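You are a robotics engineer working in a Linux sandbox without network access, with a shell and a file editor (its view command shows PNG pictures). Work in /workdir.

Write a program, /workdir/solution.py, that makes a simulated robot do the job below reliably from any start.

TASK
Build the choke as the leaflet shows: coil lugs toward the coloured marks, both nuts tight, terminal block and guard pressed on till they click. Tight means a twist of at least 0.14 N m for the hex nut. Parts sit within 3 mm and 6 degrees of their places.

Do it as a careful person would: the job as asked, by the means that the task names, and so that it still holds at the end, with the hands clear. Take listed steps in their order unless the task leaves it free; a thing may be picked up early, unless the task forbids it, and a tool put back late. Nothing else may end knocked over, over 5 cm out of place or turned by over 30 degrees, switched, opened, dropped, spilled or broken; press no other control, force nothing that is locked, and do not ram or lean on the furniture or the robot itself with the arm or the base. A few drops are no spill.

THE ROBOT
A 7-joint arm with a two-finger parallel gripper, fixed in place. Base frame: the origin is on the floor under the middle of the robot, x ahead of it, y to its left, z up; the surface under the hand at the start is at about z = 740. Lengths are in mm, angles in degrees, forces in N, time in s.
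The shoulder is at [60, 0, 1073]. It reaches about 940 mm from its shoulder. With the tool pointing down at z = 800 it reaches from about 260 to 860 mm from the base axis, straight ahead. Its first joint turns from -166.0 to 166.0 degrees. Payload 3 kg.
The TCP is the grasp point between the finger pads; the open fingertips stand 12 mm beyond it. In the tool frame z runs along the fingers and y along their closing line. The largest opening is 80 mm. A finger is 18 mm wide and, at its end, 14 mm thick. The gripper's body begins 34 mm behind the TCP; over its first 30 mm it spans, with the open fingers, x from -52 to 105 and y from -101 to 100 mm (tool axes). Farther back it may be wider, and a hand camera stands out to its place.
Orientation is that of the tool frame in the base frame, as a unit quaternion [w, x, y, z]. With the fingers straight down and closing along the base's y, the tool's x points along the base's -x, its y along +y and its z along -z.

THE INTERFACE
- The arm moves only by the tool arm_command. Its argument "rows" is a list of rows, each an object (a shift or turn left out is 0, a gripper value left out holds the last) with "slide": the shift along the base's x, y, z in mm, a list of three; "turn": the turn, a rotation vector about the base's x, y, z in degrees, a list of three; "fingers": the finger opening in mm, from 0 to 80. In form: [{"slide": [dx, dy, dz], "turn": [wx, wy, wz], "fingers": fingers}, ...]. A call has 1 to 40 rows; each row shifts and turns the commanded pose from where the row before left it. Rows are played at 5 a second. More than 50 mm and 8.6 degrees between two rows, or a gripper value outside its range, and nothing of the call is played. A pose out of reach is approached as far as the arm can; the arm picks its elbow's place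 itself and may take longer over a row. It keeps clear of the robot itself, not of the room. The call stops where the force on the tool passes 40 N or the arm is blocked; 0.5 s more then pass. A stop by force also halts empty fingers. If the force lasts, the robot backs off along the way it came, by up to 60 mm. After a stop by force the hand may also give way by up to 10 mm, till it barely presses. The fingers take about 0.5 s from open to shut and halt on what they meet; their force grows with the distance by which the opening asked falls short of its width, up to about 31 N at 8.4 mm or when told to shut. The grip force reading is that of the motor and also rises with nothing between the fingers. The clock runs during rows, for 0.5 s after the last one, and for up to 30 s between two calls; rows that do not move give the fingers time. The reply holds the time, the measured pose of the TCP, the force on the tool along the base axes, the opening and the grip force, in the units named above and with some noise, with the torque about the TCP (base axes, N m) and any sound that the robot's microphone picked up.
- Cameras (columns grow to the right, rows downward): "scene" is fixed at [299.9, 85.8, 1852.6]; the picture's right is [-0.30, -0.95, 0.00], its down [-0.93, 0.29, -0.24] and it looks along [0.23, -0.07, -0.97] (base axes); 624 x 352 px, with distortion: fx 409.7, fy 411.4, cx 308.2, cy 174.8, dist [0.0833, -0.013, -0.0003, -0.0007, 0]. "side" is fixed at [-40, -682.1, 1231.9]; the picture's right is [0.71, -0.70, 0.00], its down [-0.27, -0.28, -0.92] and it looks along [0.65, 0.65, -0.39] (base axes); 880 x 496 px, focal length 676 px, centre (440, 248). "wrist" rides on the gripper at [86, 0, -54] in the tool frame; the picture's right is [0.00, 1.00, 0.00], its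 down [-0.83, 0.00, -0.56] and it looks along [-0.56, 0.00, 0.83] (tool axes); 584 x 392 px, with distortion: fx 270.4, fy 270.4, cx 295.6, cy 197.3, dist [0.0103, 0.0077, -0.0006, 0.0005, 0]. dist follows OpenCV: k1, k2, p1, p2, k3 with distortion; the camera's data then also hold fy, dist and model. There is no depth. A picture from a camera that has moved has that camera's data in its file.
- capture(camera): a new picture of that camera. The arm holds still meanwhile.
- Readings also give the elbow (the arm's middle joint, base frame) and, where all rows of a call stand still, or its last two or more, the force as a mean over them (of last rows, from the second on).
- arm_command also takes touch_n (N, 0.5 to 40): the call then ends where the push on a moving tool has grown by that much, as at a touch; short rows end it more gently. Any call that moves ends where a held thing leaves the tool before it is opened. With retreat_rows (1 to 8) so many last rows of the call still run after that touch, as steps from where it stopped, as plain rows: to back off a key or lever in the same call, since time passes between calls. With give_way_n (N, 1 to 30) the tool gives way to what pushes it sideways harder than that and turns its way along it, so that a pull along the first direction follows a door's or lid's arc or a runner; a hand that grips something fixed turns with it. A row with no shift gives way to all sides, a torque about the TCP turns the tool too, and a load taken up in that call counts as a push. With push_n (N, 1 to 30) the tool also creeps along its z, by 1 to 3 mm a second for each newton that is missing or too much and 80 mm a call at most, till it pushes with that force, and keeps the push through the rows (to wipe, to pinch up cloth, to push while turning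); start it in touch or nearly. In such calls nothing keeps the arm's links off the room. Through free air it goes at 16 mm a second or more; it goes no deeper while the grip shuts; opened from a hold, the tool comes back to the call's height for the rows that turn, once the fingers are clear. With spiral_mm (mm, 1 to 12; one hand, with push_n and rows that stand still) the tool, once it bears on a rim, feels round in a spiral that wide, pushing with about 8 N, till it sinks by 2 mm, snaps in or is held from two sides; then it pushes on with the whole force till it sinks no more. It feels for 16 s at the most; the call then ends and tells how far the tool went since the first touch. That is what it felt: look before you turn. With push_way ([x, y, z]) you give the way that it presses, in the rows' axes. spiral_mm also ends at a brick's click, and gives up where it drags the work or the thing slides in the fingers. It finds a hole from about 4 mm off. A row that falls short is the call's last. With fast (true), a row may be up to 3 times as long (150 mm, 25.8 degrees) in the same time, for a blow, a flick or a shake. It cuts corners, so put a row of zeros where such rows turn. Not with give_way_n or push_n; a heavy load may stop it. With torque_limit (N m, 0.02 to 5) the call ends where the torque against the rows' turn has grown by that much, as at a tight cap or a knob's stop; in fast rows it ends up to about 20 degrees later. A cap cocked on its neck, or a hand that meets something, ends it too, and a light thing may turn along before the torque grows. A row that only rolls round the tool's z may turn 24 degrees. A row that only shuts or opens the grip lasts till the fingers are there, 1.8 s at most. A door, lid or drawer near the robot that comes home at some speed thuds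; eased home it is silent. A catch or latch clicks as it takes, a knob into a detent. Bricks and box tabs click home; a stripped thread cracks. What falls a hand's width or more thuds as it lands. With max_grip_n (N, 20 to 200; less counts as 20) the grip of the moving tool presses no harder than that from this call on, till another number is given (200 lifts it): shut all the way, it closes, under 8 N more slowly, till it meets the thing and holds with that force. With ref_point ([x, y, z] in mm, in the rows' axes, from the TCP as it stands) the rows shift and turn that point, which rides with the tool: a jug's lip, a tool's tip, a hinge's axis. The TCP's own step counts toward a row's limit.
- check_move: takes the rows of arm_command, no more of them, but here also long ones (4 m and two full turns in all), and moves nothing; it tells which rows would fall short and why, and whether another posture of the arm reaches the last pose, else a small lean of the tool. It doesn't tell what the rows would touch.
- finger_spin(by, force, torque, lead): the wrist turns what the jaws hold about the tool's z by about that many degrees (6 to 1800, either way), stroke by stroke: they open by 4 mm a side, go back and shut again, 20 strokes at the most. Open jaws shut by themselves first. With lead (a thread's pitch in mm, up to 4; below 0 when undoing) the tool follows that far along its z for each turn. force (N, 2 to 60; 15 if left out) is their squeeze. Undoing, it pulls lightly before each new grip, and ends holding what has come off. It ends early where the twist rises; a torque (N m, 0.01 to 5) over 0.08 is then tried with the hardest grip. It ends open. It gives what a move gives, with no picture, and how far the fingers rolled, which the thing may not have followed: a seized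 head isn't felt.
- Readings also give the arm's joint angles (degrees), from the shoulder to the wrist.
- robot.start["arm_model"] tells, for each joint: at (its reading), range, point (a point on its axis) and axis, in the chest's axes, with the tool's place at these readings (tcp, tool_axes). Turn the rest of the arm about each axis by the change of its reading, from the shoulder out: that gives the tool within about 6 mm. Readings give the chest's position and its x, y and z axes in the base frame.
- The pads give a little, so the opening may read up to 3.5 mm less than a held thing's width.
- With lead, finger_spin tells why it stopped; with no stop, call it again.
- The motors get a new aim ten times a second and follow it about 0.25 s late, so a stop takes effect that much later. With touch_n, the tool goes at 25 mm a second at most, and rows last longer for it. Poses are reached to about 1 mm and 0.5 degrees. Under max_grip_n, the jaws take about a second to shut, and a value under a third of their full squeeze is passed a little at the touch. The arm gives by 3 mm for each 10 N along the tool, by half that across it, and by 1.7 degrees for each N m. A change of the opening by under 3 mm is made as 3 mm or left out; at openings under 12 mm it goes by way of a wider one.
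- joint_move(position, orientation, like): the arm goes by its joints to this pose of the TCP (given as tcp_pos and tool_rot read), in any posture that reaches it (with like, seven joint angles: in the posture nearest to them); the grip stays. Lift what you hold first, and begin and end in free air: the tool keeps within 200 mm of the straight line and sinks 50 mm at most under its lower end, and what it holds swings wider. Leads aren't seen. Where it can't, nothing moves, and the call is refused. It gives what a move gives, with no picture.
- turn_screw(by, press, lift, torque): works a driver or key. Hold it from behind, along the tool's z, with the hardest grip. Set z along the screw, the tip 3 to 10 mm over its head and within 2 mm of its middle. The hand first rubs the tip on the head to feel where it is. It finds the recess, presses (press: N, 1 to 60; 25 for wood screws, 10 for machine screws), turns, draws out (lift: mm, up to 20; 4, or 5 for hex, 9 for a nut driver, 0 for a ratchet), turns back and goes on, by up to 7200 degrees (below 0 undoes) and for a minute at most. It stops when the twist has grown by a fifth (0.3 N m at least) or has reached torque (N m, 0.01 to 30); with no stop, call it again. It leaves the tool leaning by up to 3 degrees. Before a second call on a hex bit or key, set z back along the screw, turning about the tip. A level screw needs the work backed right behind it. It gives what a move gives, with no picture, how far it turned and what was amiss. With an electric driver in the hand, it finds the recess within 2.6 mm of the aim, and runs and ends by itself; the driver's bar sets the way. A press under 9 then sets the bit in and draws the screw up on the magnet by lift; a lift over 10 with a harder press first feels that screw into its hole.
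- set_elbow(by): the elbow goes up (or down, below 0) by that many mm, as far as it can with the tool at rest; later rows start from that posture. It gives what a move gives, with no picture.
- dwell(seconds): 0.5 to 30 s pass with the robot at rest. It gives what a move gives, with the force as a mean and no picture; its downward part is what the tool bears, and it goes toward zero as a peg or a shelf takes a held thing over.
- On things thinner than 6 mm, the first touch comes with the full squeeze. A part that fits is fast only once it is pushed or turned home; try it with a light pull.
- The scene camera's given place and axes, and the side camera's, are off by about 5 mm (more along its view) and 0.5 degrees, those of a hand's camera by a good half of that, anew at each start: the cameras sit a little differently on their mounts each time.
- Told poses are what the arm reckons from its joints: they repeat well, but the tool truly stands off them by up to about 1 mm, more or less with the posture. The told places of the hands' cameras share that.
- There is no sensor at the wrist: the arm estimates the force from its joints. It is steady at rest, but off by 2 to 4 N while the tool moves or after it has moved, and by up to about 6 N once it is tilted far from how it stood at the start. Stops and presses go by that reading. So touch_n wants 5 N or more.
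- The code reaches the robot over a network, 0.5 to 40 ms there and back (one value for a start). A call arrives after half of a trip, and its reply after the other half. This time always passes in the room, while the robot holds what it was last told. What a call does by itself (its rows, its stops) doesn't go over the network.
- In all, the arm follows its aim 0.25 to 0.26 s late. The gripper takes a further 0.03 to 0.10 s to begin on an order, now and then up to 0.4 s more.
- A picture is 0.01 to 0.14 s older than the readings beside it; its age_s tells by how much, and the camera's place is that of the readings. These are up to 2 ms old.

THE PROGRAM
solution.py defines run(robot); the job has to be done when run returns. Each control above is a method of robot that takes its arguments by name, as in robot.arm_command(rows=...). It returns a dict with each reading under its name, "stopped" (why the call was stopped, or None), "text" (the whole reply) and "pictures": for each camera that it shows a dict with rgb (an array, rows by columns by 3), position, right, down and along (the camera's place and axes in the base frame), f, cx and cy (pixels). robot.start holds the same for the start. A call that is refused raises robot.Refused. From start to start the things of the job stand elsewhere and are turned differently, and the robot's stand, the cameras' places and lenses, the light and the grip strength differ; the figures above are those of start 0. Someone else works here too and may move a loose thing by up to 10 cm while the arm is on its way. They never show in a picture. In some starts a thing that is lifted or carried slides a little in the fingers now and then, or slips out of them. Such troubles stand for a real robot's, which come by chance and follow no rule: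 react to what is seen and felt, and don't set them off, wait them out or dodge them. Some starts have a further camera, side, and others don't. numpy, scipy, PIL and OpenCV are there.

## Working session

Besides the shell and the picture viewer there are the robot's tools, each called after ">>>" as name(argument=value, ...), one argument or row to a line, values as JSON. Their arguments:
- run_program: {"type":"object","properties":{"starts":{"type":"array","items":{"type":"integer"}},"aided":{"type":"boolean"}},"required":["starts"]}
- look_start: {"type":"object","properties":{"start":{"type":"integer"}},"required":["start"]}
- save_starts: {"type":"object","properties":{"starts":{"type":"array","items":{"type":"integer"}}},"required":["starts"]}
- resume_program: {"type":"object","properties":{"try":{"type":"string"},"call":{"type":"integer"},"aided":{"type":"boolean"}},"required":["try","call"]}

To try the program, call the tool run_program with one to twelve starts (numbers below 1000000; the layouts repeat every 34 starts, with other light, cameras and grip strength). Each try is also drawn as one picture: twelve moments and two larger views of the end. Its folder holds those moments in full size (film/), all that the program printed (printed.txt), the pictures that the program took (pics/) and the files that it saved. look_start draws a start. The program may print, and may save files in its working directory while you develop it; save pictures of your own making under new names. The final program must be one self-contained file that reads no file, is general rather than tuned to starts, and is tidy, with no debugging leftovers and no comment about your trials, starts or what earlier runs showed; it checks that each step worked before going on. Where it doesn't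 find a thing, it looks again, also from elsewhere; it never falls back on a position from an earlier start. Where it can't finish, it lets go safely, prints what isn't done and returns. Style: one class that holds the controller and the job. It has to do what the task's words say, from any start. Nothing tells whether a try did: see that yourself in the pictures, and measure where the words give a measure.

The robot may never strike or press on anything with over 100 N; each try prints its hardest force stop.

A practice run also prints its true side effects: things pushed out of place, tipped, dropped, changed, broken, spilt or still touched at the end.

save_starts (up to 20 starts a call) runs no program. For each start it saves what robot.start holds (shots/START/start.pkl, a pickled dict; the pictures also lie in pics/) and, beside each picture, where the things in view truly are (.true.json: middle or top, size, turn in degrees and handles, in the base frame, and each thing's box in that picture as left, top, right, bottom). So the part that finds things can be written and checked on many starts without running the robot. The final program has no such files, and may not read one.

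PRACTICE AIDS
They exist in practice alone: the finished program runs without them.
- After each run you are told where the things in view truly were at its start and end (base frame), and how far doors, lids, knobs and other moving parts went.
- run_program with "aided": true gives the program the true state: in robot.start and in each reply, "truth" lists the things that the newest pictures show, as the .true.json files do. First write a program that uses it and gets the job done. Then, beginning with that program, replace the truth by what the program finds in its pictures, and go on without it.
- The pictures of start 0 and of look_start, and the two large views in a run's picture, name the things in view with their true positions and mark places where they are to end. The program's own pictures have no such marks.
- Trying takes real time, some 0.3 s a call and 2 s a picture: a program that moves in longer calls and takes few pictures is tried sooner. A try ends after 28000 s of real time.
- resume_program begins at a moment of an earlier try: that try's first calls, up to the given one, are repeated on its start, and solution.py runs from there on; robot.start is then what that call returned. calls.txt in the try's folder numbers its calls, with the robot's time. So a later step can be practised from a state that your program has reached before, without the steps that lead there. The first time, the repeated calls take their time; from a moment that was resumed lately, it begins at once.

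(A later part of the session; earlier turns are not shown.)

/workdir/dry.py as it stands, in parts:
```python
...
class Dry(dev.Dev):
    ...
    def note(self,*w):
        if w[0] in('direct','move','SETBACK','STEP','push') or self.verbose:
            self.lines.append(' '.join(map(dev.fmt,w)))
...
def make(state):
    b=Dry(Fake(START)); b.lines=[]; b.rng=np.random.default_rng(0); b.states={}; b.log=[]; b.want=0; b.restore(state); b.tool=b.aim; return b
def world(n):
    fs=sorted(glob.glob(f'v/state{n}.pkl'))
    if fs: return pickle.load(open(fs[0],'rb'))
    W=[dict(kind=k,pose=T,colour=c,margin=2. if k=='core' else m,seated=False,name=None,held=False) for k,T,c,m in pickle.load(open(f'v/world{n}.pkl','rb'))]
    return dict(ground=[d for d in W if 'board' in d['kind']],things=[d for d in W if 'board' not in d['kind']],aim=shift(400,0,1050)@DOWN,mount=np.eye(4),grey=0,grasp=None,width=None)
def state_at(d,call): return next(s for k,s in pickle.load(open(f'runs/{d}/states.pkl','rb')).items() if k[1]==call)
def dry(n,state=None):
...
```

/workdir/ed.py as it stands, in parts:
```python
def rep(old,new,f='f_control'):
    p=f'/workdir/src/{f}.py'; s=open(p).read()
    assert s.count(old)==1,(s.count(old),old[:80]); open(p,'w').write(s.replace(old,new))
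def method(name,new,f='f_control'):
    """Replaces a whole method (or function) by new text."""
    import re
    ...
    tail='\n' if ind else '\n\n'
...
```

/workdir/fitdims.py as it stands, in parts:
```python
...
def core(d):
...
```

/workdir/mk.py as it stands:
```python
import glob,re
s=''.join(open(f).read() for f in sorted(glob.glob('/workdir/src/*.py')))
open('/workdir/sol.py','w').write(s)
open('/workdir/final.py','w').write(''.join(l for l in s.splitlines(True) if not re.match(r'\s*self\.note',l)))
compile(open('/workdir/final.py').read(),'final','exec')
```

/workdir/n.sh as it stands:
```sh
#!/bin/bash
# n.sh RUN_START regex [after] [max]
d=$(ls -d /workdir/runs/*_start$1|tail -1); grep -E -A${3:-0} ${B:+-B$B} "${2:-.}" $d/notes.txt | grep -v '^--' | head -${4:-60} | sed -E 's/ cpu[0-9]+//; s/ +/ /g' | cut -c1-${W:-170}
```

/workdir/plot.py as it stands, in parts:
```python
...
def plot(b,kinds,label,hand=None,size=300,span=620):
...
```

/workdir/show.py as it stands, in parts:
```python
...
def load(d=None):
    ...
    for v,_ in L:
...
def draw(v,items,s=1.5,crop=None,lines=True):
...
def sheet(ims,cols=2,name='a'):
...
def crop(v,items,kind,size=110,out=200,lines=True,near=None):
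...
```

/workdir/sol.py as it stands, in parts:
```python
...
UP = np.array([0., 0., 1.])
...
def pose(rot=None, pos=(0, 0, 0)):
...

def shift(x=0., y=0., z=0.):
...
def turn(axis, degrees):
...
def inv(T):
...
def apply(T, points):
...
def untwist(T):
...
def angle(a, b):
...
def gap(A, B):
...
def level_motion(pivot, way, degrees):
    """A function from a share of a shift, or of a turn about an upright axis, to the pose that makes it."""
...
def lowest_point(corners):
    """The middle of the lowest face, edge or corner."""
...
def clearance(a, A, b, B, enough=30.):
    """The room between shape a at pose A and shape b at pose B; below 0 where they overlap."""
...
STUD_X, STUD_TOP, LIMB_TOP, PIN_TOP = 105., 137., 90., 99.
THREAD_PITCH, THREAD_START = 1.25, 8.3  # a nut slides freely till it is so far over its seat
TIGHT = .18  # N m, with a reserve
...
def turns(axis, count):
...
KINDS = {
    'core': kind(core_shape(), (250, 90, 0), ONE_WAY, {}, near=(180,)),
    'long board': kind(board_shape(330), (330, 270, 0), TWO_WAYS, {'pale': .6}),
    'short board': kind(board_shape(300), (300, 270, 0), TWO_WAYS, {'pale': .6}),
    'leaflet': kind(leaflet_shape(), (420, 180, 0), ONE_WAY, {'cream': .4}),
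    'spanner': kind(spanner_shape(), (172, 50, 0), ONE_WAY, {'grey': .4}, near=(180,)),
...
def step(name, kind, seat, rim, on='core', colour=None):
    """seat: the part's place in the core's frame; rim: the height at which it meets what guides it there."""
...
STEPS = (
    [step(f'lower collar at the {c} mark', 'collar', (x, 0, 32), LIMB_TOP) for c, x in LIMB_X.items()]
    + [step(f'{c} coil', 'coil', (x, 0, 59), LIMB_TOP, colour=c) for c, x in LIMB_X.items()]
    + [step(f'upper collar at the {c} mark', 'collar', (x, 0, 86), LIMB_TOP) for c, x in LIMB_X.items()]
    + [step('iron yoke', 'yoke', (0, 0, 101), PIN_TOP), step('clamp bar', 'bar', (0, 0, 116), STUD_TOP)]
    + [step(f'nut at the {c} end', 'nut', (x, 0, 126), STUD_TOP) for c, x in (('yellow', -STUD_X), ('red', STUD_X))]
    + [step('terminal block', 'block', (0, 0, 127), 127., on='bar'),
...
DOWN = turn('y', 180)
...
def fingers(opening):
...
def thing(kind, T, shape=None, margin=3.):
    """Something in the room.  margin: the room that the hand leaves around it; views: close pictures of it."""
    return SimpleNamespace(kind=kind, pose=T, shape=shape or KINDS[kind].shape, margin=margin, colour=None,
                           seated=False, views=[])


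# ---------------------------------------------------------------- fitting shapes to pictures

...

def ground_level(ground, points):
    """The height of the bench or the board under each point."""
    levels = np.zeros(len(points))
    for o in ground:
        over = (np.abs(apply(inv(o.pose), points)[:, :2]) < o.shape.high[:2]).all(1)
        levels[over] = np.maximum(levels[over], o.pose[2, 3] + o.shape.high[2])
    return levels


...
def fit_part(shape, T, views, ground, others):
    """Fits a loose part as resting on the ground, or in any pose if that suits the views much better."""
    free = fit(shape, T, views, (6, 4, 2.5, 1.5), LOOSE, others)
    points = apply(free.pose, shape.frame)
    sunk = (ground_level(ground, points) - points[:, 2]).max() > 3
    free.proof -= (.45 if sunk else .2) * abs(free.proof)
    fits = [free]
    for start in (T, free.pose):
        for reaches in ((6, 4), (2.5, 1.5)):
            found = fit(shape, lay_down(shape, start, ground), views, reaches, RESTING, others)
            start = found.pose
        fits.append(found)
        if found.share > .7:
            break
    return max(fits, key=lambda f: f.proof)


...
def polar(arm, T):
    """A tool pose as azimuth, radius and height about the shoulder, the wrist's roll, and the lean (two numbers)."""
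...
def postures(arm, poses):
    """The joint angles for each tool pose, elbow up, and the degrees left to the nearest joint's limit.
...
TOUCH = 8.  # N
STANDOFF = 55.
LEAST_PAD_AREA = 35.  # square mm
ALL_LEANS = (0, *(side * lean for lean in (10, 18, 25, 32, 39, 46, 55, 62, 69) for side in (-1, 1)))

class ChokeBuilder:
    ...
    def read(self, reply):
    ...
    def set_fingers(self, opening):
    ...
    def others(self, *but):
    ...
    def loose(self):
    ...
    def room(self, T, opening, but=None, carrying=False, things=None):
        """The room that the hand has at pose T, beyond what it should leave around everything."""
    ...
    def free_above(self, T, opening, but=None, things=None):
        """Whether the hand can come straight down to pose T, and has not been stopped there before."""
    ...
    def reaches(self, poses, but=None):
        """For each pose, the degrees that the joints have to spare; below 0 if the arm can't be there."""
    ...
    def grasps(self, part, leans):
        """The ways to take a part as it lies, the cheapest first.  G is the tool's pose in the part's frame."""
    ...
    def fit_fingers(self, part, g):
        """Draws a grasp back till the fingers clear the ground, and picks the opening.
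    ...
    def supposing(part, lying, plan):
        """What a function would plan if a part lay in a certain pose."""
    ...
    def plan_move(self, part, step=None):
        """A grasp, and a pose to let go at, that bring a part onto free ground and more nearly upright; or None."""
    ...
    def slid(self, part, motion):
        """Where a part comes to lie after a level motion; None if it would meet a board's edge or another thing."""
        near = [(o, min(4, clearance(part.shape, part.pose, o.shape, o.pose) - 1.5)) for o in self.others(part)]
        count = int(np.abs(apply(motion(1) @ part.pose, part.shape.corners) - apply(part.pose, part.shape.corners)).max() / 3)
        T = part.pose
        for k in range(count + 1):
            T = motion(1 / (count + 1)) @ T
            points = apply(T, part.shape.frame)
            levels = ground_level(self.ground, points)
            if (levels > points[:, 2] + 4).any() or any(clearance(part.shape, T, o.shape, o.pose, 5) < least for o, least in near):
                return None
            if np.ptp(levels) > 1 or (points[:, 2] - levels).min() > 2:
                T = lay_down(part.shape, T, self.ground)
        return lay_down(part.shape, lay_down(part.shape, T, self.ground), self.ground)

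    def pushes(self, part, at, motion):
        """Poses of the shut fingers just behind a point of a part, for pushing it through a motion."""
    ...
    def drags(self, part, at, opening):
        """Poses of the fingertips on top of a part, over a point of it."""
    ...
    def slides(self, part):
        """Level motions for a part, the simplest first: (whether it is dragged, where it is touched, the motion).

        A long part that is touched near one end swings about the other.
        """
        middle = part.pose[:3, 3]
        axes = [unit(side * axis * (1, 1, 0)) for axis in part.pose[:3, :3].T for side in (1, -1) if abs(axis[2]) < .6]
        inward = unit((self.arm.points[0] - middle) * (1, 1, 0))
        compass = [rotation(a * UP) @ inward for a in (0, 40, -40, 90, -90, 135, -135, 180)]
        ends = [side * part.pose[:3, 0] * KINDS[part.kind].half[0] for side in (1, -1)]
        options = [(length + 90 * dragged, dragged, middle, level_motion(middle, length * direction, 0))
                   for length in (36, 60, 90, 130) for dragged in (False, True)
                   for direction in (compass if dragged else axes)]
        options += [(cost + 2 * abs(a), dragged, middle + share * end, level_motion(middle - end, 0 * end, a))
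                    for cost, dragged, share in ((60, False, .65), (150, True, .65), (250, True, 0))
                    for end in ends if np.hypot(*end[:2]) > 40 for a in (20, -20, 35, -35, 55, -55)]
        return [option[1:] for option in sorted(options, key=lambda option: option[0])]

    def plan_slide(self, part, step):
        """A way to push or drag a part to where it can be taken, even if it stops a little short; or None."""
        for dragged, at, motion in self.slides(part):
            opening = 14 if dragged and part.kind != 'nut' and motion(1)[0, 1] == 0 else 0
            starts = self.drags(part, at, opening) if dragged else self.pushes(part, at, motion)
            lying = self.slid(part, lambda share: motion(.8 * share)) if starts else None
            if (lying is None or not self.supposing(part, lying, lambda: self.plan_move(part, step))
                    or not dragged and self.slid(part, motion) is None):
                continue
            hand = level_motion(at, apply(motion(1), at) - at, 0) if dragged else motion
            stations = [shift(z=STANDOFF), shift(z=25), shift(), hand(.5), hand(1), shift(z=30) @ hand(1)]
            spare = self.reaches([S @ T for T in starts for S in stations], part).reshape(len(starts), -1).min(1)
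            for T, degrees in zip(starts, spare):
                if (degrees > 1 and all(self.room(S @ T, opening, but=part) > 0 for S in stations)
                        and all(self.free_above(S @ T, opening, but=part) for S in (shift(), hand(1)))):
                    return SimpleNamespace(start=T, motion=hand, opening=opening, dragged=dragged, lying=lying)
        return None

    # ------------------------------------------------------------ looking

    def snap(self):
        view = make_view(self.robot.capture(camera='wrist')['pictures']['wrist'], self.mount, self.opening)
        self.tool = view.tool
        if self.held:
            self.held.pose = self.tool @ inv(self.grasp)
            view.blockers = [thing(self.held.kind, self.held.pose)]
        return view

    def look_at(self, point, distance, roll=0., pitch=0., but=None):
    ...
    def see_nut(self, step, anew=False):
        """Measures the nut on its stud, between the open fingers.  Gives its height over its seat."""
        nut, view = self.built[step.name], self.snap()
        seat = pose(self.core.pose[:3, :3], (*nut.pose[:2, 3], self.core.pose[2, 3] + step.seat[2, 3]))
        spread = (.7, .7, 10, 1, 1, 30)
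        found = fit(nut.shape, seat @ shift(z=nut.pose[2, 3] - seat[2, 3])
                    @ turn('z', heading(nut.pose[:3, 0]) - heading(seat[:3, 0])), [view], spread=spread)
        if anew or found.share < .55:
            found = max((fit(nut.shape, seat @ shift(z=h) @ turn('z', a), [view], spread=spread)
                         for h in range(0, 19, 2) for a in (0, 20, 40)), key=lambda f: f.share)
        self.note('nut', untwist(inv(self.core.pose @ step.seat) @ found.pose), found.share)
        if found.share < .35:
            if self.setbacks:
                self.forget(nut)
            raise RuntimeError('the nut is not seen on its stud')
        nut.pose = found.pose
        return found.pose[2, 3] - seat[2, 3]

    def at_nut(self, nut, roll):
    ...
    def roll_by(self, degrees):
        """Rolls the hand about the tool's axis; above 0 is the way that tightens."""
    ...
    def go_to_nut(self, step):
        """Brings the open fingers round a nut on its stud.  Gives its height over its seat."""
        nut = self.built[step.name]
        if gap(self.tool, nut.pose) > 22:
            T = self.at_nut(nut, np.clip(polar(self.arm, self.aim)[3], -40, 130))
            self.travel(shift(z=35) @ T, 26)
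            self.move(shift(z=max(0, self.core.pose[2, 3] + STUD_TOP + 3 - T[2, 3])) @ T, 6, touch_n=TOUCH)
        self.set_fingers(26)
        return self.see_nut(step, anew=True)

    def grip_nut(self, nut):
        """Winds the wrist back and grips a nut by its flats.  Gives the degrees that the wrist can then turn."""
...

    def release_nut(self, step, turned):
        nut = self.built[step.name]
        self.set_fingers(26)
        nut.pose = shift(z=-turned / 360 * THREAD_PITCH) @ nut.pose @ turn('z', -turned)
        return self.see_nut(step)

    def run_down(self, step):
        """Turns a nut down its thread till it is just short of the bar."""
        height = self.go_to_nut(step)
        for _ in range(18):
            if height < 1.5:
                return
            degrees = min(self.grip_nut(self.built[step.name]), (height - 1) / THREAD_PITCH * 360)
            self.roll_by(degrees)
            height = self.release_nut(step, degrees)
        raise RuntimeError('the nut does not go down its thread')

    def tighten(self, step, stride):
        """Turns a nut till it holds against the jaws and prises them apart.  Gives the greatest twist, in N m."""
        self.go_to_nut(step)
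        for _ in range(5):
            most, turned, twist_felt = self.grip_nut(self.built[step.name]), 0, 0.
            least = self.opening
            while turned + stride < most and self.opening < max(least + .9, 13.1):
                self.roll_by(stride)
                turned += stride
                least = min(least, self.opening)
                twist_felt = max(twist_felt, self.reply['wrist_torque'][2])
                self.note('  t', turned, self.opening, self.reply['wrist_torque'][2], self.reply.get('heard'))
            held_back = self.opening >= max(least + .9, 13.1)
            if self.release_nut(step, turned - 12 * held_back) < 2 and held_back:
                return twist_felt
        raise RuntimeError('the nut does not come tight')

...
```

```bash
cd /workdir && cat show.py; ls runs/023_start56 runs/023_start56/film
```

```text
import sys,pickle,glob
from sol import *
def load(d=None):
    L=pickle.load(open((d or sorted(glob.glob('runs/*'))[-1])+'/log.pkl','rb'))
    for v,_ in L:
        if v.rgb.ndim<3: v.rgb=cv2.imdecode(v.rgb,1)
    return L
def draw(v,items,s=1.5,crop=None,lines=True):
    im=cv2.resize(v.rgb[::-1,::-1,::-1],None,fx=s,fy=s,interpolation=cv2.INTER_CUBIC)
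    O=[thing(k,T) for k,T,*_ in items if k in KINDS]; keep=v.blockers; v.blockers=[]
    for o in O if lines else []:
        P,_=seen_edges(v,o.shape,o.pose,[q for q in O if q is not o])
        if len(P):
            for p in ((v.size-.5-project(v,apply(o.pose,P)))*s-.5).round().astype(int): im[p[1]:p[1]+2,p[0]:p[0]+2]=(255,255,0)
    v.blockers=keep
    return im
def sheet(ims,cols=2,name='a'):
    ims=list(ims)
    while len(ims)%cols: ims.append(ims[0]*0)
    cv2.imwrite(f'v/{name}.png',np.vstack([np.hstack(ims[i:i+cols]) for i in range(0,len(ims),cols)]))
if __name__=='__main__':
    a=sys.argv[1:]; d=a.pop(0) if a and a[0].startswith('runs') else None
    L=load(d)
    if not a: print([(i,[k for k,T,h in t if h]) for i,(v,t) in enumerate(L) if any(h for k,T,h in t)],len(L))
    else: sheet([draw(*L[int(i)][:2],s=1.5 if len(a)<5 else 1) for i in a],2 if len(a)<5 else 3)
def crop(v,items,kind,size=110,out=200,lines=True,near=None):
    c=[t for t in items if t[0]==kind]; 
    T=min(c,key=lambda t:gap(t[1],v.tool if near is None else shift(*near)))[1]
    s=out/size; im=draw(v,items,s,lines=lines); p=((v.size-project(v,T[:3,3][None])[0])*s).astype(int)
    im=cv2.copyMakeBorder(im,out,out,out,out,0); p=np.clip(p,0,np.array(im.shape[1::-1])-2*out)+out
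    return im[p[1]-out//2:p[1]+out//2,p[0]-out//2:p[0]+out//2]
runs/023_start56:
calls.txt
film
film.png
log.pkl
notes.txt
pics
printed.txt
solution.py
states.pkl

runs/023_start56/film:
00_0s.png
01_66s.png
02_118s.png
03_199s.png
04_316s.png
05_490s.png
06_755s.png
07_933s.png
08_1148s.png
09_1414s.png
10_1742s.png
11_2097s.png
```

```bash
cd /workdir && cat > x.py <<'E'
from show import *
L=load('runs/023_start56')
sheet([crop(*L[i][:2],'nut',size=130,out=330,lines=l) for l in (False,True) for i in (152,156,170,280)],4)
E
python x.py
```

```text
(no output)
```

View /workdir/v/a.png

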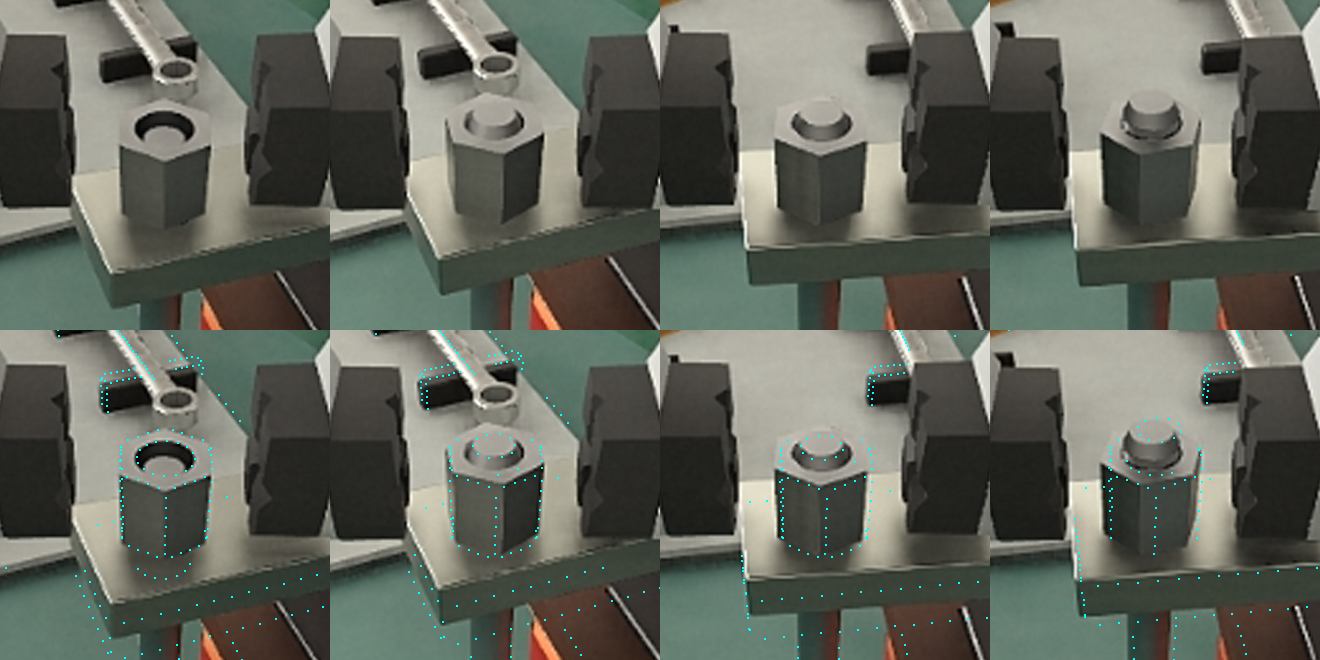

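```bash
cd /workdir && cat > x.py <<'E'
import glob,re,numpy as np
np.set_printoptions(suppress=True,precision=1,linewidth=200)
for d in sorted(glob.glob('runs/02[123]_*')):
    N={-1:[],1:[]}; L=open(d+'/notes.txt').read()
    if 'STEP terminal block' not in L or len(re.findall('STEP nut',L))!=2: continue
    out=d[5:]
    parts=L.split('STEP terminal block')[0].split('STEP nut')[1:]
    def rows(t): return np.array([m.split() for m in re.findall(r' nut \[(.*?)\]',t)],float)
    a=rows(parts[0]); b=rows(parts[1].split('  t ')[0])[:-1]
    def turned(r): return ((r[:-1,5]-r[1:,5])%360).sum()/360*1.25
    # tightening episodes
    ep=[]; 
    for blk in re.findall(r'((?:[^\n]*  t [^\n]*\n)+)[^\n]* nut \[(.*?)\]',parts[1]):
        ep.append((float(blk[0].strip().split('\n')[-1].split('  t ')[1].split()[0])/288,float(blk[1].split()[2])))
    print(out,'n1',np.array([a[0,2],a[-1,2],turned(a)]),'n2',np.array([b[0,2],b[-1,2],turned(b)]),'tighten',' '.join(f'{t:.2f}/{h:.1f}' for t,h in ep))
E
python x.py
```

```text
021_start10 n1 [8.2 1.1 6.9] n2 [8.2 1.2 6.5] tighten 0.83/0.1 0.42/0.5 0.69/0.6 0.05/0.1 0.05/0.5
021_start12 n1 [8.1 0.9 6.8] n2 [8.4 0.8 7.5] tighten 0.49/1.0 0.83/0.0 0.05/0.7 0.05/0.2
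021_start15 n1 [8.6 0.8 7.5] n2 [8.3 1.1 7.2] tighten 0.42/0.7 0.14/0.9 0.05/1.1 0.05/0.9
021_start16 n1 [8.8 1.4 6.9] n2 [8.2 1.1 7.1] tighten 0.62/0.4 0.76/0.9 0.05/0.6 0.05/0.8
021_start17 n1 [8.5 1.1 7.1] n2 [8.7 1.1 7.2] tighten 0.56/0.8 0.56/1.0 0.05/0.7 0.05/1.1
021_start18 n1 [8.6 1.1 7.4] n2 [8.3 0.8 7.3] tighten 0.35/0.4 0.28/0.7 0.05/0.7 0.05/0.9
021_start2 n1 [8.4 0.8 7.4] n2 [8.5 1.2 7.1] tighten 0.56/0.4 0.42/0.8 0.05/0.7 0.05/1.3
021_start3 n1 [8.2 0.8 6.5] n2 [8.2 0.5 7. ] tighten 0.83/-0.3 0.97/0.6 0.14/0.8 0.05/0.2 0.05/1.5
021_start4 n1 [8.3 1.  7. ] n2 [8.  0.9 7.6] tighten 0.14/0.1 0.62/0.2 0.07/0.5 0.05/0.7
021_start7 n1 [8.4 1.  6.9] n2 [7.9 1.  7. ] tighten 0.76/0.3 0.76/0.5 0.05/0.4 0.05/0.7
021_start9 n1 [8.9 1.3 7.5] n2 [8.4 1.  7.8] tighten 0.07/0.7 0.14/1.0 0.05/0.8 0.05/1.1
022_start1 n1 [8.3 1.5 6.5] n2 [7.7 1.2 6.6] tighten 0.97/0.5 0.21/0.5 0.97/0.3 0.07/0.9 0.05/0.5 0.05/0.7
022_start19 n1 [8.4 1.3 7.2] n2 [8.4 1.2 7.2] tighten 0.56/0.9 0.42/1.2 0.05/0.9 0.05/1.0
022_start20 n1 [8.6 1.2 7.5] n2 [8.5 1.  8. ] tighten 0.07/0.6 0.14/0.8 0.05/0.7 0.05/0.9
022_start21 n1 [8.5 0.9 7.4] n2 [8.5 1.2 7.4] tighten 0.28/0.9 0.28/0.9 0.05/0.9 0.05/0.7Traceback (most recent call last):
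  File "/workdir/x.py", line 9, in <module>
    a=rows(parts[0]); b=rows(parts[1].split('  t ')[0])[:-1]
  File "/workdir/x.py", line 8, in rows
    def rows(t): return np.array([m.split() for m in re.findall(r' nut \[(.*?)\]',t)],float)
                        ~~~~~~~~^^^^^^^^^^^^^^^^^^^^^^^^^^^^^^^^^^^^^^^^^^^^^^^^^^^^^^^^^^^^
ValueError: setting an array element with a sequence. The requested array has an inhomogeneous shape after 1 dimensions. The detected shape was (9,) + inhomogeneous part.
```

```bash
cd /workdir && cat > x.py <<'E'
from ed import *
rep('''THREAD_PITCH, THREAD_START = 1.25, 8.3''','''THREAD_PITCH, THREAD_START = 1.25, 7.6''','b_parts')
rep('''(x, 0, 126), STUD_TOP)''','''(x, 0, 126.7), STUD_TOP)''','b_parts')
rep('''    """Something in the room.  margin: the room that the hand leaves around it; views: close pictures of it."""
    return SimpleNamespace(kind=kind, pose=T, shape=shape or KINDS[kind].shape, margin=margin, colour=None,
                           seated=False, views=[])''','''    """Something in the room.

    margin: the room that the hand leaves around it; views: close pictures of it; height: of a nut over its seat.
    """
    return SimpleNamespace(kind=kind, pose=T, shape=shape or KINDS[kind].shape, margin=margin, colour=None,
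                           seated=False, views=[], height=None)''','b_parts')
rep('''        """Measures the nut on its stud, between the open fingers.  Gives its height over its seat."""''',
'''        """Measures the nut on its stud, between the open fingers.  Its height is known better from its turns."""''')
rep('''        nut.pose = found.pose
        return found.pose[2, 3] - seat[2, 3]
''','''        nut.pose, seen = found.pose, found.pose[2, 3] - seat[2, 3]
        if nut.height is None:
            nut.height = THREAD_START if seen > THREAD_START - 1.5 else seen
        nut.height = np.clip(nut.height, seen - 1.8, seen + 1.8)
''')
rep('''        self.note('nut', untwist(inv(self.core.pose @ step.seat) @ found.pose), found.share)''','''        self.note('nut', untwist(inv(self.core.pose @ step.seat) @ found.pose), found.share, nut.height)''')
rep('''        """Brings the open fingers round a nut on its stud.  Gives its height over its seat."""''','''        """Brings the open fingers round a nut on its stud."""''')
rep('''        return self.see_nut(step, anew=True)''','''        self.see_nut(step, anew=True)''')
method('release_nut','''
    def release_nut(self, step, turned):
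        nut, sunk = self.built[step.name], turned / 360 * THREAD_PITCH
        self.set_fingers(26)
        nut.pose, nut.height = shift(z=-sunk) @ nut.pose @ turn('z', -turned), nut.height - sunk
        self.see_nut(step)
''')
method('run_down','''
    def run_down(self, step):
        """Turns a nut down its thread till it is just short of the bar."""
        nut = self.built[step.name]
        self.go_to_nut(step)
        for _ in range(12):
            if nut.height > .9:
                degrees = min(self.grip_nut(nut), (nut.height - .55) / THREAD_PITCH * 360)
                self.roll_by(degrees)
                self.release_nut(step, degrees)
        if nut.height > 2:
            raise RuntimeError('the nut does not go down its thread')
''')
rep('''            if self.release_nut(step, turned - 12 * held_back) < 2 and held_back:
''','''            self.release_nut(step, turned - 25 * held_back)
            if held_back and self.built[step.name].height < 2:
''')
E
python x.py && python mk.py; cat why.py; cat > x.py <<'E'
from dry import *
np.set_printoptions(suppress=True,precision=1,linewidth=200)
b=make(world(0)); b.things=[]; b.core=None; b.boards=[]
print(b.arm.range)
for lean in (20,31,38,48,55,62,69,75):
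    out=[]
    for a in (0,180,90):
        best=0
        for r in range(800,1020,5):
            R=turn('z',a)@DOWN; R=turn('y',-lean)@R
            T=shift(*np.array([60+r,0,752])-lowest_point(apply(R,fingers(0).corners)))@R
            q,s=postures(b.arm,[T])
            if s[0]>0 and b.reaches([T])[0]>0: best=(r,q[0].round().tolist(),round(b.room(T,0)))
        out.append(best)
    print(lean,out)
E
python x.py
```

```text
from dry import *
def upto(n,k):
    b=make(world(n))
    for st in STEPS[:k]:
        P=[o for o in b.things if o.kind==st.kind and not o.seated and o.colour==st.colour]; o=P[0] if P else thing(st.kind,np.eye(4))
        if not P: b.things.append(o)
        o.pose=b.core.pose@st.seat; o.seated=True; o.margin=.3; b.built[st.name]=o
    return b,STEPS[k],next(o for o in b.loose() if o.kind==STEPS[k].kind)
if __name__=='__main__':
  for a in sys.argv[1:]:
    b,st,part=upto(*map(int,a.split(':'))); print(a,part.kind,'tilt',angle(part.pose[:3,2],UP).round(),'z',part.pose[2,3].round(),'rel heading',wrap(heading(part.pose[:3,0])-polar(b.arm,part.pose)[0]).round())
    print('  grasps',[(g.width,g.lean,b.fit_fingers(part,g)) for g in b.grasps(part,ALL_LEANS)][:12])
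    rows=[]
    for dragged,at,m in b.slides(part):
        S=b.drags(part,at,14) if dragged else b.pushes(part,at,m)
        ly=b.slid(part,lambda s:m(.8*s))
        if ly is None: continue
        sp=b.reaches(S,part) if S else []; rm=max([b.room(T,14*dragged,but=part) for T,s in zip(S,sp) if s>3],default=-99)
        G=b.supposing(part,ly,lambda:b.grasps(part,ALL_LEANS)); gr=max([b.room(ly@g.G,g.width+5,but=part) for g in G],default=-99)
        d=untwist(inv(part.pose)@ly)
        rows.append(f"{'D' if dragged else 'P'} {d[0]:.0f},{d[1]:.0f},{d[5]:.0f} r{polar(b.arm,ly)[1]:.0f} t{angle(ly[:3,2],UP):.0f} hand {rm:.0f} grasp {len(G)}/{gr:.0f}"+(' OK' if b.supposing(part,ly,lambda:b.plan_move(part,st)) else ''))
    print('  ',' | '.join(rows))
[[-164.  164.]
 [ -99.   99.]
 [-164.  164.]
 [   6.  174.]
 [-164.  164.]
 [ -33.  179.]
 [-209.  119.]]
20 [(850, [0.0, 80.0, -0.0, 39.0, 0.0, 41.0, 0.0], 11), (850, [-0.0, 80.0, -0.0, 39.0, 0.0, 41.0, -180.0], 11), (845, [0.0, 79.0, -0.0, 40.0, 0.0, 40.0, -90.0], 11)]
31 [(875, [0.0, 83.0, -0.0, 38.0, 0.0, 28.0, 0.0], 11), (875, [-0.0, 83.0, -0.0, 38.0, 0.0, 28.0, -180.0], 11), (870, [0.0, 82.0, -0.0, 40.0, 0.0, 27.0, -90.0], 5)]
38 [(885, [0.0, 85.0, -0.0, 38.0, 0.0, 19.0, 0.0], 2), (885, [-0.0, 85.0, -0.0, 38.0, 0.0, 19.0, -180.0], 11), (885, [0.0, 88.0, -0.0, 32.0, 0.0, 22.0, -90.0], -7)]
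48 [(895, [0.0, 91.0, -0.0, 33.0, 0.0, 8.0, 0.0], -16), (895, [-0.0, 91.0, 0.0, 33.0, 0.0, 8.0, -180.0], 11), (890, [0.0, 88.0, -0.0, 39.0, 0.0, 6.0, -90.0], -16)]
55 [0, 0, 0]
62 [0, 0, 0]
69 [0, 0, 0]
75 [0, 0, 0]
```

```bash
cd /workdir && cat > x.py <<'E'
from dry import *
np.set_printoptions(suppress=True,precision=1,linewidth=200)
b=make(state_at('023_start13',333)); st=STEPS[10]; part=next(o for o in b.loose() if o.kind=='bar')
print(untwist(part.pose),polar(b.arm,part.pose)[:2],[(o.kind,untwist(inv(o.pose)@part.pose).round()) for o in b.boards])
print([(o.kind,round(clearance(part.shape,part.pose,o.shape,o.pose,80))) for o in b.others(part)+b.boards if gap(o.pose,part.pose)<400 and not o.seated])
for g in b.grasps(part,ALL_LEANS):
    T=part.pose@g.G
    def who(T,op): 
        r,k=min((b.room(T,op,part,things=[o]),o.kind) for o in b.ground+b.others(part)); return f'{r:.1f}{k[:5]}'
    print(g.lean,round(g.cost,1),[who(T@shift(z=-h),29) for h in(0,13,30,55)],b.fit_fingers(part,g))
rows=[]
for dragged,at,m in b.slides(part):
    S=b.drags(part,at,14) if dragged else b.pushes(part,at,m)
    ly=b.slid(part,lambda s:m(.8*s))
    if ly is None: continue
    sp=b.reaches(S,part) if S else []; rm=max([b.room(T,14*dragged,but=part) for T,s in zip(S,sp) if s>3],default=-99)
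    G=b.supposing(part,ly,lambda:b.grasps(part,ALL_LEANS)); gr=max([b.room(ly@g.G,g.width+5,but=part) for g in G],default=-99)
    d=untwist(inv(part.pose)@ly)
    rows.append(f"{'D' if dragged else 'P'} {d[0]:.0f},{d[1]:.0f},{d[5]:.0f} r{polar(b.arm,ly)[1]:.0f} t{angle(ly[:3,2],UP):.0f} hand {rm:.0f} grasp {len(G)}/{gr:.0f}"+(' OK' if b.supposing(part,ly,lambda:b.plan_move(part,st)) else ''))
print('  ',' | '.join(rows))
E
python x.py; cat plot.py | head -30
```

```text
[807.9 364.1 743.3  -0.7  -0.9 116. ] [ 26. 832.] [('long board', array([214., -44.,   3.,  -1.,  -0.,  68.])), ('short board', array([ 219., -627.,    3.,   -1.,   -1.,   71.]))]
[('core', 80), ('leaflet', 36), ('spanner', 80), ('block', 80), ('guard', 72), ('nut', 80), ('nut', 80), ('long board', -1)]
   P -0,-29,-0 r861 t0 hand 1 grasp 0/-99 | P 0,-48,-0 r880 t0 hand 1 grasp 0/-99 | P 0,-72,-0 r904 t0 hand 1 grasp 0/-99 | P 5,-33,16 r864 t0 hand -99 grasp 0/-99 | D -20,-20,-0 r853 t0 hand 7 grasp 0/-99 | D 20,-20,-0 r853 t0 hand 7 grasp 0/-99 | D -0,-29,-0 r861 t0 hand 7 grasp 0/-99 | P 0,-104,-0 r936 t0 hand 1 grasp 0/-99 | P 14,-55,28 r887 t0 hand -99 grasp 0/-99 | D -34,-34,-0 r867 t0 hand 7 grasp 0/-99 | D 34,-34,-0 r867 t0 hand 7 grasp 0/-99 | D -0,-48,-0 r880 t0 hand 7 grasp 0/-99 | P 33,-82,44 r914 t0 hand -99 grasp 0/-99 | D -51,-51,-0 r884 t0 hand 7 grasp 0/-99 | D 51,-51,-0 r884 t0 hand 7 grasp 0/-99 | D -0,-72,-0 r904 t0 hand 7 grasp 0/-99 | D 5,-33,16 r864 t0 hand 7 grasp 0/-99 | D -74,-73,-0 r908 t0 hand 7 grasp 0/-99 | D -0,-104,-0 r936 t0 hand 7 grasp 0/-99 | D 14,-55,28 r887 t0 hand 7 grasp 0/-99 | D 33,-82,44 r914 t0 hand 7 grasp 0/-99 | D 5,-33,16 r864 t0 hand 7 grasp 0/-99 | D 14,-55,28 r887 t0 hand 7 grasp 0/-99 | D 33,-82,44 r914 t0 hand 7 grasp 0/-99
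from dry import *
from show import sheet
def plot(b,kinds,label,hand=None,size=300,span=620):
    o=next(o for o in b.things if o.kind in kinds and not o.seated); c=o.pose[:2,3]; s=size/span
    im=np.full((size,size,3),255,np.uint8)
    px=lambda P:(((P[:,:2]-c)@np.array([[0,-1],[-1,0]]))*s+size/2).round().astype(np.int32)
    for t in b.boards+b.things:
        col=(0,0,255) if t.kind in kinds and not t.seated else (190,190,190) if 'board' in t.kind else (0,140,0) if t.kind=='leaflet' else (60,60,60)
        for so in t.shape.solids: cv2.polylines(im,[cv2.convexHull(px(apply(t.pose,so)))],True,col,1)
    for T in hand or []:
        for so in PALM.solids[:4]+fingers(0).solids[:2]: cv2.polylines(im,[cv2.convexHull(px(apply(T,so)))],True,(255,120,0),1)
    cv2.circle(im,tuple(px(np.array([[60,0]]))[0]),int(795*s),(200,160,255),1); cv2.circle(im,tuple(px(np.array([[60,0]]))[0]),int(260*s),(200,160,255),1)
    cv2.putText(im,label,(3,14),0,.45,(0,0,0),1); cv2.rectangle(im,(0,0),(size,size),0); return im
if __name__=='__main__':
    sheet([plot(make(world(int(a.split(':')[0]))),a.split(':')[1:],a,size=260) for a in sys.argv[1:]],6)
```

```bash
cd /workdir && cat > x.py <<'E'
from plot import *
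sheet([plot(make(state_at('023_start13',c)),['bar'],str(c),size=480,span=700) for c in (311,333)],2)
E
python x.py
```

```text
(no output)
```

View /workdir/v/a.png

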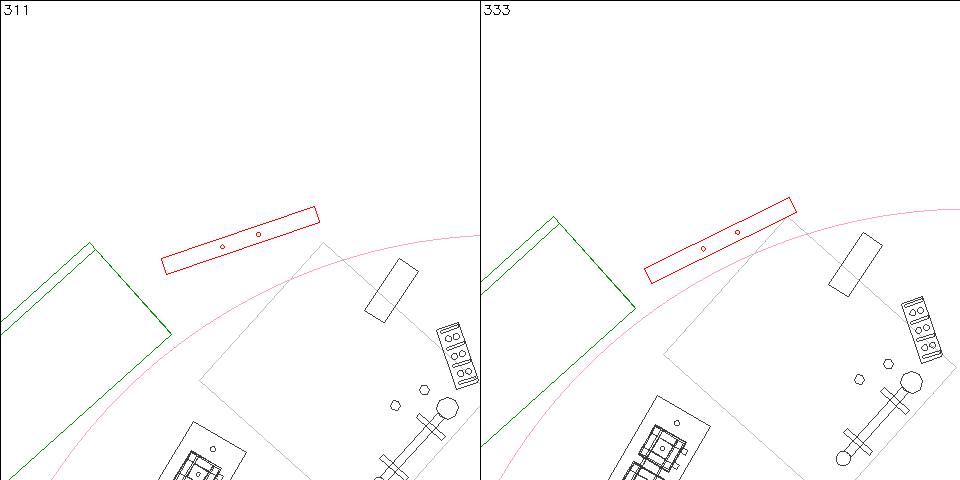

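```bash
cd /workdir && cat > x.py <<'E'
from ed import *
rep('''def ground_level(ground, points):
    """The height of the bench or the board under each point."""''','''def ground_level(ground, points, inset=0.):
    """The height of the bench or the board under each point, with the boards taken so much smaller all round."""''','d_search')
rep('''< o.shape.high[:2]).all(1)
        levels''','''< o.shape.high[:2] - inset).all(1)
        levels''','d_search')
rep('''(ground_level(ground, points) - points[:, 2]).max() > 3''','''(ground_level(ground, points, 3) - points[:, 2]).max() > 3''','d_search')
rep('''            levels = ground_level(self.ground, points)
            if (levels > points[:, 2] + 4).any() or any(clearance(part.shape, T, o.shape, o.pose, 5) < least for o, least in near):
''','''            levels = ground_level(self.ground, points, 3)
            if (levels > points[:, 2] + 4).any() or any(clearance(part.shape, T, o.shape, o.pose, 5) < least
                                                        for o, least in near):
''')
rep('''        A long part that is touched near one end swings about the other.
''','''        A long part that is touched near one end swings about the other, or about a corner that it lies against.
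''')
rep('''        options += [(cost + 2 * abs(a), dragged, middle + share * end, level_motion(middle - end, 0 * end, a))
                    for cost, dragged, share in ((60, False, .65), (150, True, .65), (250, True, 0))
''','''        options += [(cost + 2 * abs(a), dragged, middle + share * end, level_motion(middle - pivot * end, 0 * end, a))
                    for cost, dragged, share, pivot in ((60, False, .65, 1), (150, True, .65, 1), (170, True, .5, .6),
                                                        (250, True, 0, 1), (270, True, 0, .6))
''')
method('plan_slide','''
    def plan_slide(self, part, step):
        """A way to push or drag a part to where it can be taken, even if it stops a little short; or None.

        For a part that lies far out, it will do to bring it nearer.
        """
        def takeable(lying):
            return self.supposing(part, lying, lambda: self.plan_move(part, step))

        def nearer(lying):
            return FAR_OUT < polar(self.arm, part.pose)[1] > polar(self.arm, lying)[1] + 15

        for will_do in (takeable, nearer):
            for dragged, at, motion in self.slides(part):
                opening = 14 if dragged and part.kind != 'nut' and motion(1)[0, 1] == 0 else 0
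                starts = self.drags(part, at, opening) if dragged else self.pushes(part, at, motion)
                lying = self.slid(part, lambda share: motion(.8 * share)) if starts else None
                if lying is None or not will_do(lying) or not dragged and self.slid(part, motion) is None:
                    continue
                hand = level_motion(at, apply(motion(1), at) - at, 0) if dragged else motion
                stations = [shift(z=STANDOFF), shift(z=25), shift(), hand(.5), hand(1), shift(z=30) @ hand(1)]
                spare = self.reaches([S @ T for T in starts for S in stations], part).reshape(len(starts), -1).min(1)
                for T, degrees in zip(starts, spare):
                    if (degrees > 1 and all(self.room(S @ T, opening, but=part) > 0 for S in stations)
                            and all(self.free_above(S @ T, opening, but=part) for S in (shift(), hand(1)))):
                        return SimpleNamespace(start=T, motion=hand, opening=opening, dragged=dragged, lying=lying)
        return None
''')
rep('''STANDOFF = 55.
''','''STANDOFF = 55.
FAR_OUT = 780.  # from the shoulder's axis
''')
E
python x.py && python mk.py; cat > x.py <<'E'
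from dry import *
np.set_printoptions(suppress=True,precision=1,linewidth=200)
for c in (311,333):
    b,s=dry(13,state_at('023_start13',c)); print(s,*[l for l in b.lines if l.startswith('push')],sep='\n')
print([k for k in pickle.load(open('runs/023_start28/states.pkl','rb'))][-3:])
b,s=dry(28,list(pickle.load(open('runs/023_start28/states.pkl','rb')).values())[-1]); print(s,*[l for l in b.lines if l.startswith('push')],sep='\n')
E
python x.py;  ./n.sh 12 "STEP clamp" 60 60 | grep -v "in hand"| cut -c1-190
```

```text
13: cpu 10 motion 199s setbacks 0 DRAG bar bar(24,32)
push bar (True [-47.9 -31.   -0.2  -0.9   1.   28. ] [ 26.2 877.6 763.1   0.    0.  -31. ])
13: cpu 7 motion 197s setbacks 0 DRAG bar bar(24,25)
push bar (True [-16.3 -11.    0.7  -0.5   0.8  16. ] [ 30.2 837.7 761.6  29.9  10.  -17.3])
[('nut at the red end', 527), ('nut at the red end', 536), ('nut at the red end', 545)]
28: cpu 16 motion 70s setbacks 2 
    FAIL nut at the red end: the nut lies so that the hand cannot take it r=892 in core [-377.  221.    6.] up [-0.  1.  0.]
push nut None
push nut None
492 c307 v87 STEP clamp bar
496 c309 v88 inspect bar None [ 0.05 0.93 2.38 0.38 0.11 -0.06] 0.77 ((1.00 0.39) (1.00 0.39) (-1.00 0.26))
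496 c309 v88 direct (24 0 38 0.00)
499 c311 v89 before grasp [ 0.05 -0.15 -0.27 -0.15 -0.09 -0.02] 0.79
503 c315 v89 grip 23.80 39.30
515 c321 v92 guide [ 0.18 -1.57 0.3 0. 0. -0. ] 0.54
519 c325 v93 settle [ 0.08 -0.4 -0.06 0.15 0.1 0.11]
521 c326 v93 settle [ 0.08 -0.3 -0.06 0.15 0.1 0.11]
522 c327 v93 stop stopped in row 6: changed by as much as was asked [472.1 289. 881.5] (-0.50 1.50 -2.20) [ 54. 12. -19. 136. 5. 34. 77.]
522 c327 v93 insert clamp bar [-0.08 0.7 16.46 -0.34 -0.27 -0.16] lift 0 (-0.50 1.50 -2.20)
526 c328 v93 stop stopped in row 3: it sank and bears again, or is held from two sides [472.4 290.2 874.7] (0.60 2.90 -3.10) [ 53. 13. -18. 136. 8. 33. 75.]
526 c328 v93 spiral [0.22 1.9 9.66 0.71 0.17 0.45] 01, 0.0001, 1.0]] stopped in row 3: it sank and bears again, or is held from two sides; the commanded pose is now the m
526 c328 v93 SETBACK the bar caught on its way down
528 c329 v93 STEP clamp bar
532 c334 v96 guide [ 0.04 -2.67 -0.04 0. -0. -0. ] 0.54
536 c338 v97 settle [ 0.23 -0.31 0.11 0.04 0.24 0.08]
538 c339 v97 settle [-0.27 -0.11 0.61 0.04 0.24 0.08]
539 c340 v97 stop stopped in row 3: changed by as much as was asked [473.2 286.9 889.1] (-0.40 1.60 -3.50) [ 53. 12. -19. 134. 18. 40. 64.]
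539 c340 v97 insert clamp bar [ 0.87 0.21 24.99 -0.15 -0.2 -0.08] lift 0 (-0.40 1.60 -3.50)
543 c341 v97 stop stopped in row 3: it sank and bears again, or is held from two sides [473.5 290.1 872.8] (-0.20 0.40 -1.90) [ 51. 14. -18. 133. 22. 39. 62.]
543 c341 v97 spiral [ 1.17 3.41 8.69 0.96 0.71 -0.26] 0]] stopped in row 3: it sank and bears again, or is held from two sides; the commanded pose is now the measured one
543 c341 v97 SETBACK the bar caught on its way down
545 c342 v97 STEP clamp bar
550 c347 v100 guide [-0.93 0.25 -0.02 0. -0. 0. ] 0.52
554 c351 v101 settle [-0.48 0.01 -0.01 -0.16 0.2 -0.12]
555 c352 v101 settle [ 0.42 0.81 -0.11 -0.1 0.05 -0.14]
556 c353 v101 settle [-0.48 -0.99 -0.51 0.37 -0.02 -0.07]
558 c354 v101 settle [ 0.22 0.01 0.19 -0.16 -0.17 0.22]
560 c355 v101 stop stopped in row 10: changed by as much as was asked [473.8 289.9 868.4] (0.20 2.50 -3.90) [ 51. 15. -17. 133. 22. 38. 61.]
560 c355 v101 insert clamp bar [ 0.08 0.49 4.41 -0.06 -0.1 -0.11] lift 0 (0.20 2.50 -3.90)
568 c356 v101 stop stopped in row 3: it sank and bears again, or is held from two sides [474.7 289.1 866. ] (-0.20 1.90 -4.00) [ 50. 15. -16. 133. 23. 39. 60.]
568 c356 v101 spiral [ 0.98 -0.31 2.01 0.51 1.03 -0.35] , [0.0001, 0.0001, 1.0]] stopped in row 3: it sank and bears again, or is held from two sides; the commanded pose 
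572 c360 v102 seated [ 0.16 0.19 1.87 0.4 0.22 -0.21] 0.79 0.79
572 c360 v102 STEP nut at the yellow end
577 c362 v103 inspect nut None [-0.32 1.04 0.01 0.02 -0.02 2.52] 0.78 ((1.00 0.35) (1.00 0.34))
577 c362 v103 direct (13 0 27 3.85)
583 c364 v104 before grasp [ 0.04 -0.19 -0.29 0.02 -0.01 -0.27] 0.49
588 c368 v104 grip 12.40 39.40
598 c374 v107 guide [-0.36 -1.55 0.1 -0. 0. -0. ] 0.69
602 c378 v108 settle [-0.17 1.16 -0.06 -0.03 -0.19 0.13]
603 c379 v108 settle [ 0.53 0.16 -0.06 -0.03 -0.19 0.13]
605 c380 v108 settle [-0.47 -0.24 -0.06 -0.03 -0.19 0.13]
606 c381 v108 settle [-0.67 -0.04 -0.16 0.11 0.2 0.13]
607 c382 v108 settle [ 0.53 0.16 0.14 0.2 0.27 -0.35]
```

```bash
cd /workdir && cat > x.py <<'E'
from show import *
L=load('runs/023_start12')
sheet([draw(*L[i][:2],s=1.3) for i in (91,92,99,100)],2)
E
python x.py; grep -h guide runs/023_*/notes.txt | sed -E 's/.*guide \[ *//; s/\]//' | awk '{d=sqrt($1*$1+$2*$2); n++; if(d>1.2){m++; s+=$7}; if($7<.6)k++} END{print n,m,s/m,k}'; for s in 12; do ./n.sh $s "guide|calib" 0 30 | cut -c1-100; done
```

```text
172 6 0.645 31
33 c24 v10 calibrated [-2.39 1.35 -2.05 0.02 0.11 -0.46] [472.74 289.8 740.88 -0.04 0.05 -44.95] 0.7
54 c35 v15 calibrated [-0.99 0.86 -1.16 -0.07 -0.06 0.05] [472.98 290.33 740.02 -0.01 0.19 -45.51] 0
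90 c49 v20 guide [ 0.27 0.13 -0.07 0.01 -0. 0. ] 0.61
125 c74 v27 guide [ 0.18 0.68 -0.16 0. -0. -0. ] 0.59
186 c114 v36 guide [ 0.56 0.34 -0.12 0. 0. -0. ] 0.59
222 c137 v43 guide [ 0.49 0.43 -0.38 0. -0. -0. ] 0.64
271 c167 v50 guide [ 0.7 -0.61 -0.09 -0. -0. -0. ] 0.61
318 c193 v57 guide [ 0.1 -0.02 -0.26 -0. 0. 0. ] 0.58
361 c220 v64 guide [ 0.6 0.28 -0.16 0. -0. -0. ] 0.66
400 c245 v71 guide [ 0.82 -0.41 -0.58 0. -0. 0. ] 0.59
440 c271 v78 guide [ 0.43 -0.06 -0.33 -0. -0. -0. ] 0.50
479 c296 v85 guide [ 0.38 1.01 -0.15 0. -0. 0. ] 0.61
515 c321 v92 guide [ 0.18 -1.57 0.3 0. 0. -0. ] 0.54
532 c334 v96 guide [ 0.04 -2.67 -0.04 0. -0. -0. ] 0.54
550 c347 v100 guide [-0.93 0.25 -0.02 0. -0. 0. ] 0.52
598 c374 v107 guide [-0.36 -1.55 0.1 -0. 0. -0. ] 0.69
736 c465 v124 guide [-0.38 1.19 -0.15 0. 0. -0. ] 0.66
938 c620 v151 guide [ 0.98 1.3 0.14 0.12 -0.1 0.2 ] 0.72
1027 c669 v162 guide [-0.1 0.05 0.44 0.06 0. -0.06] 0.49
```

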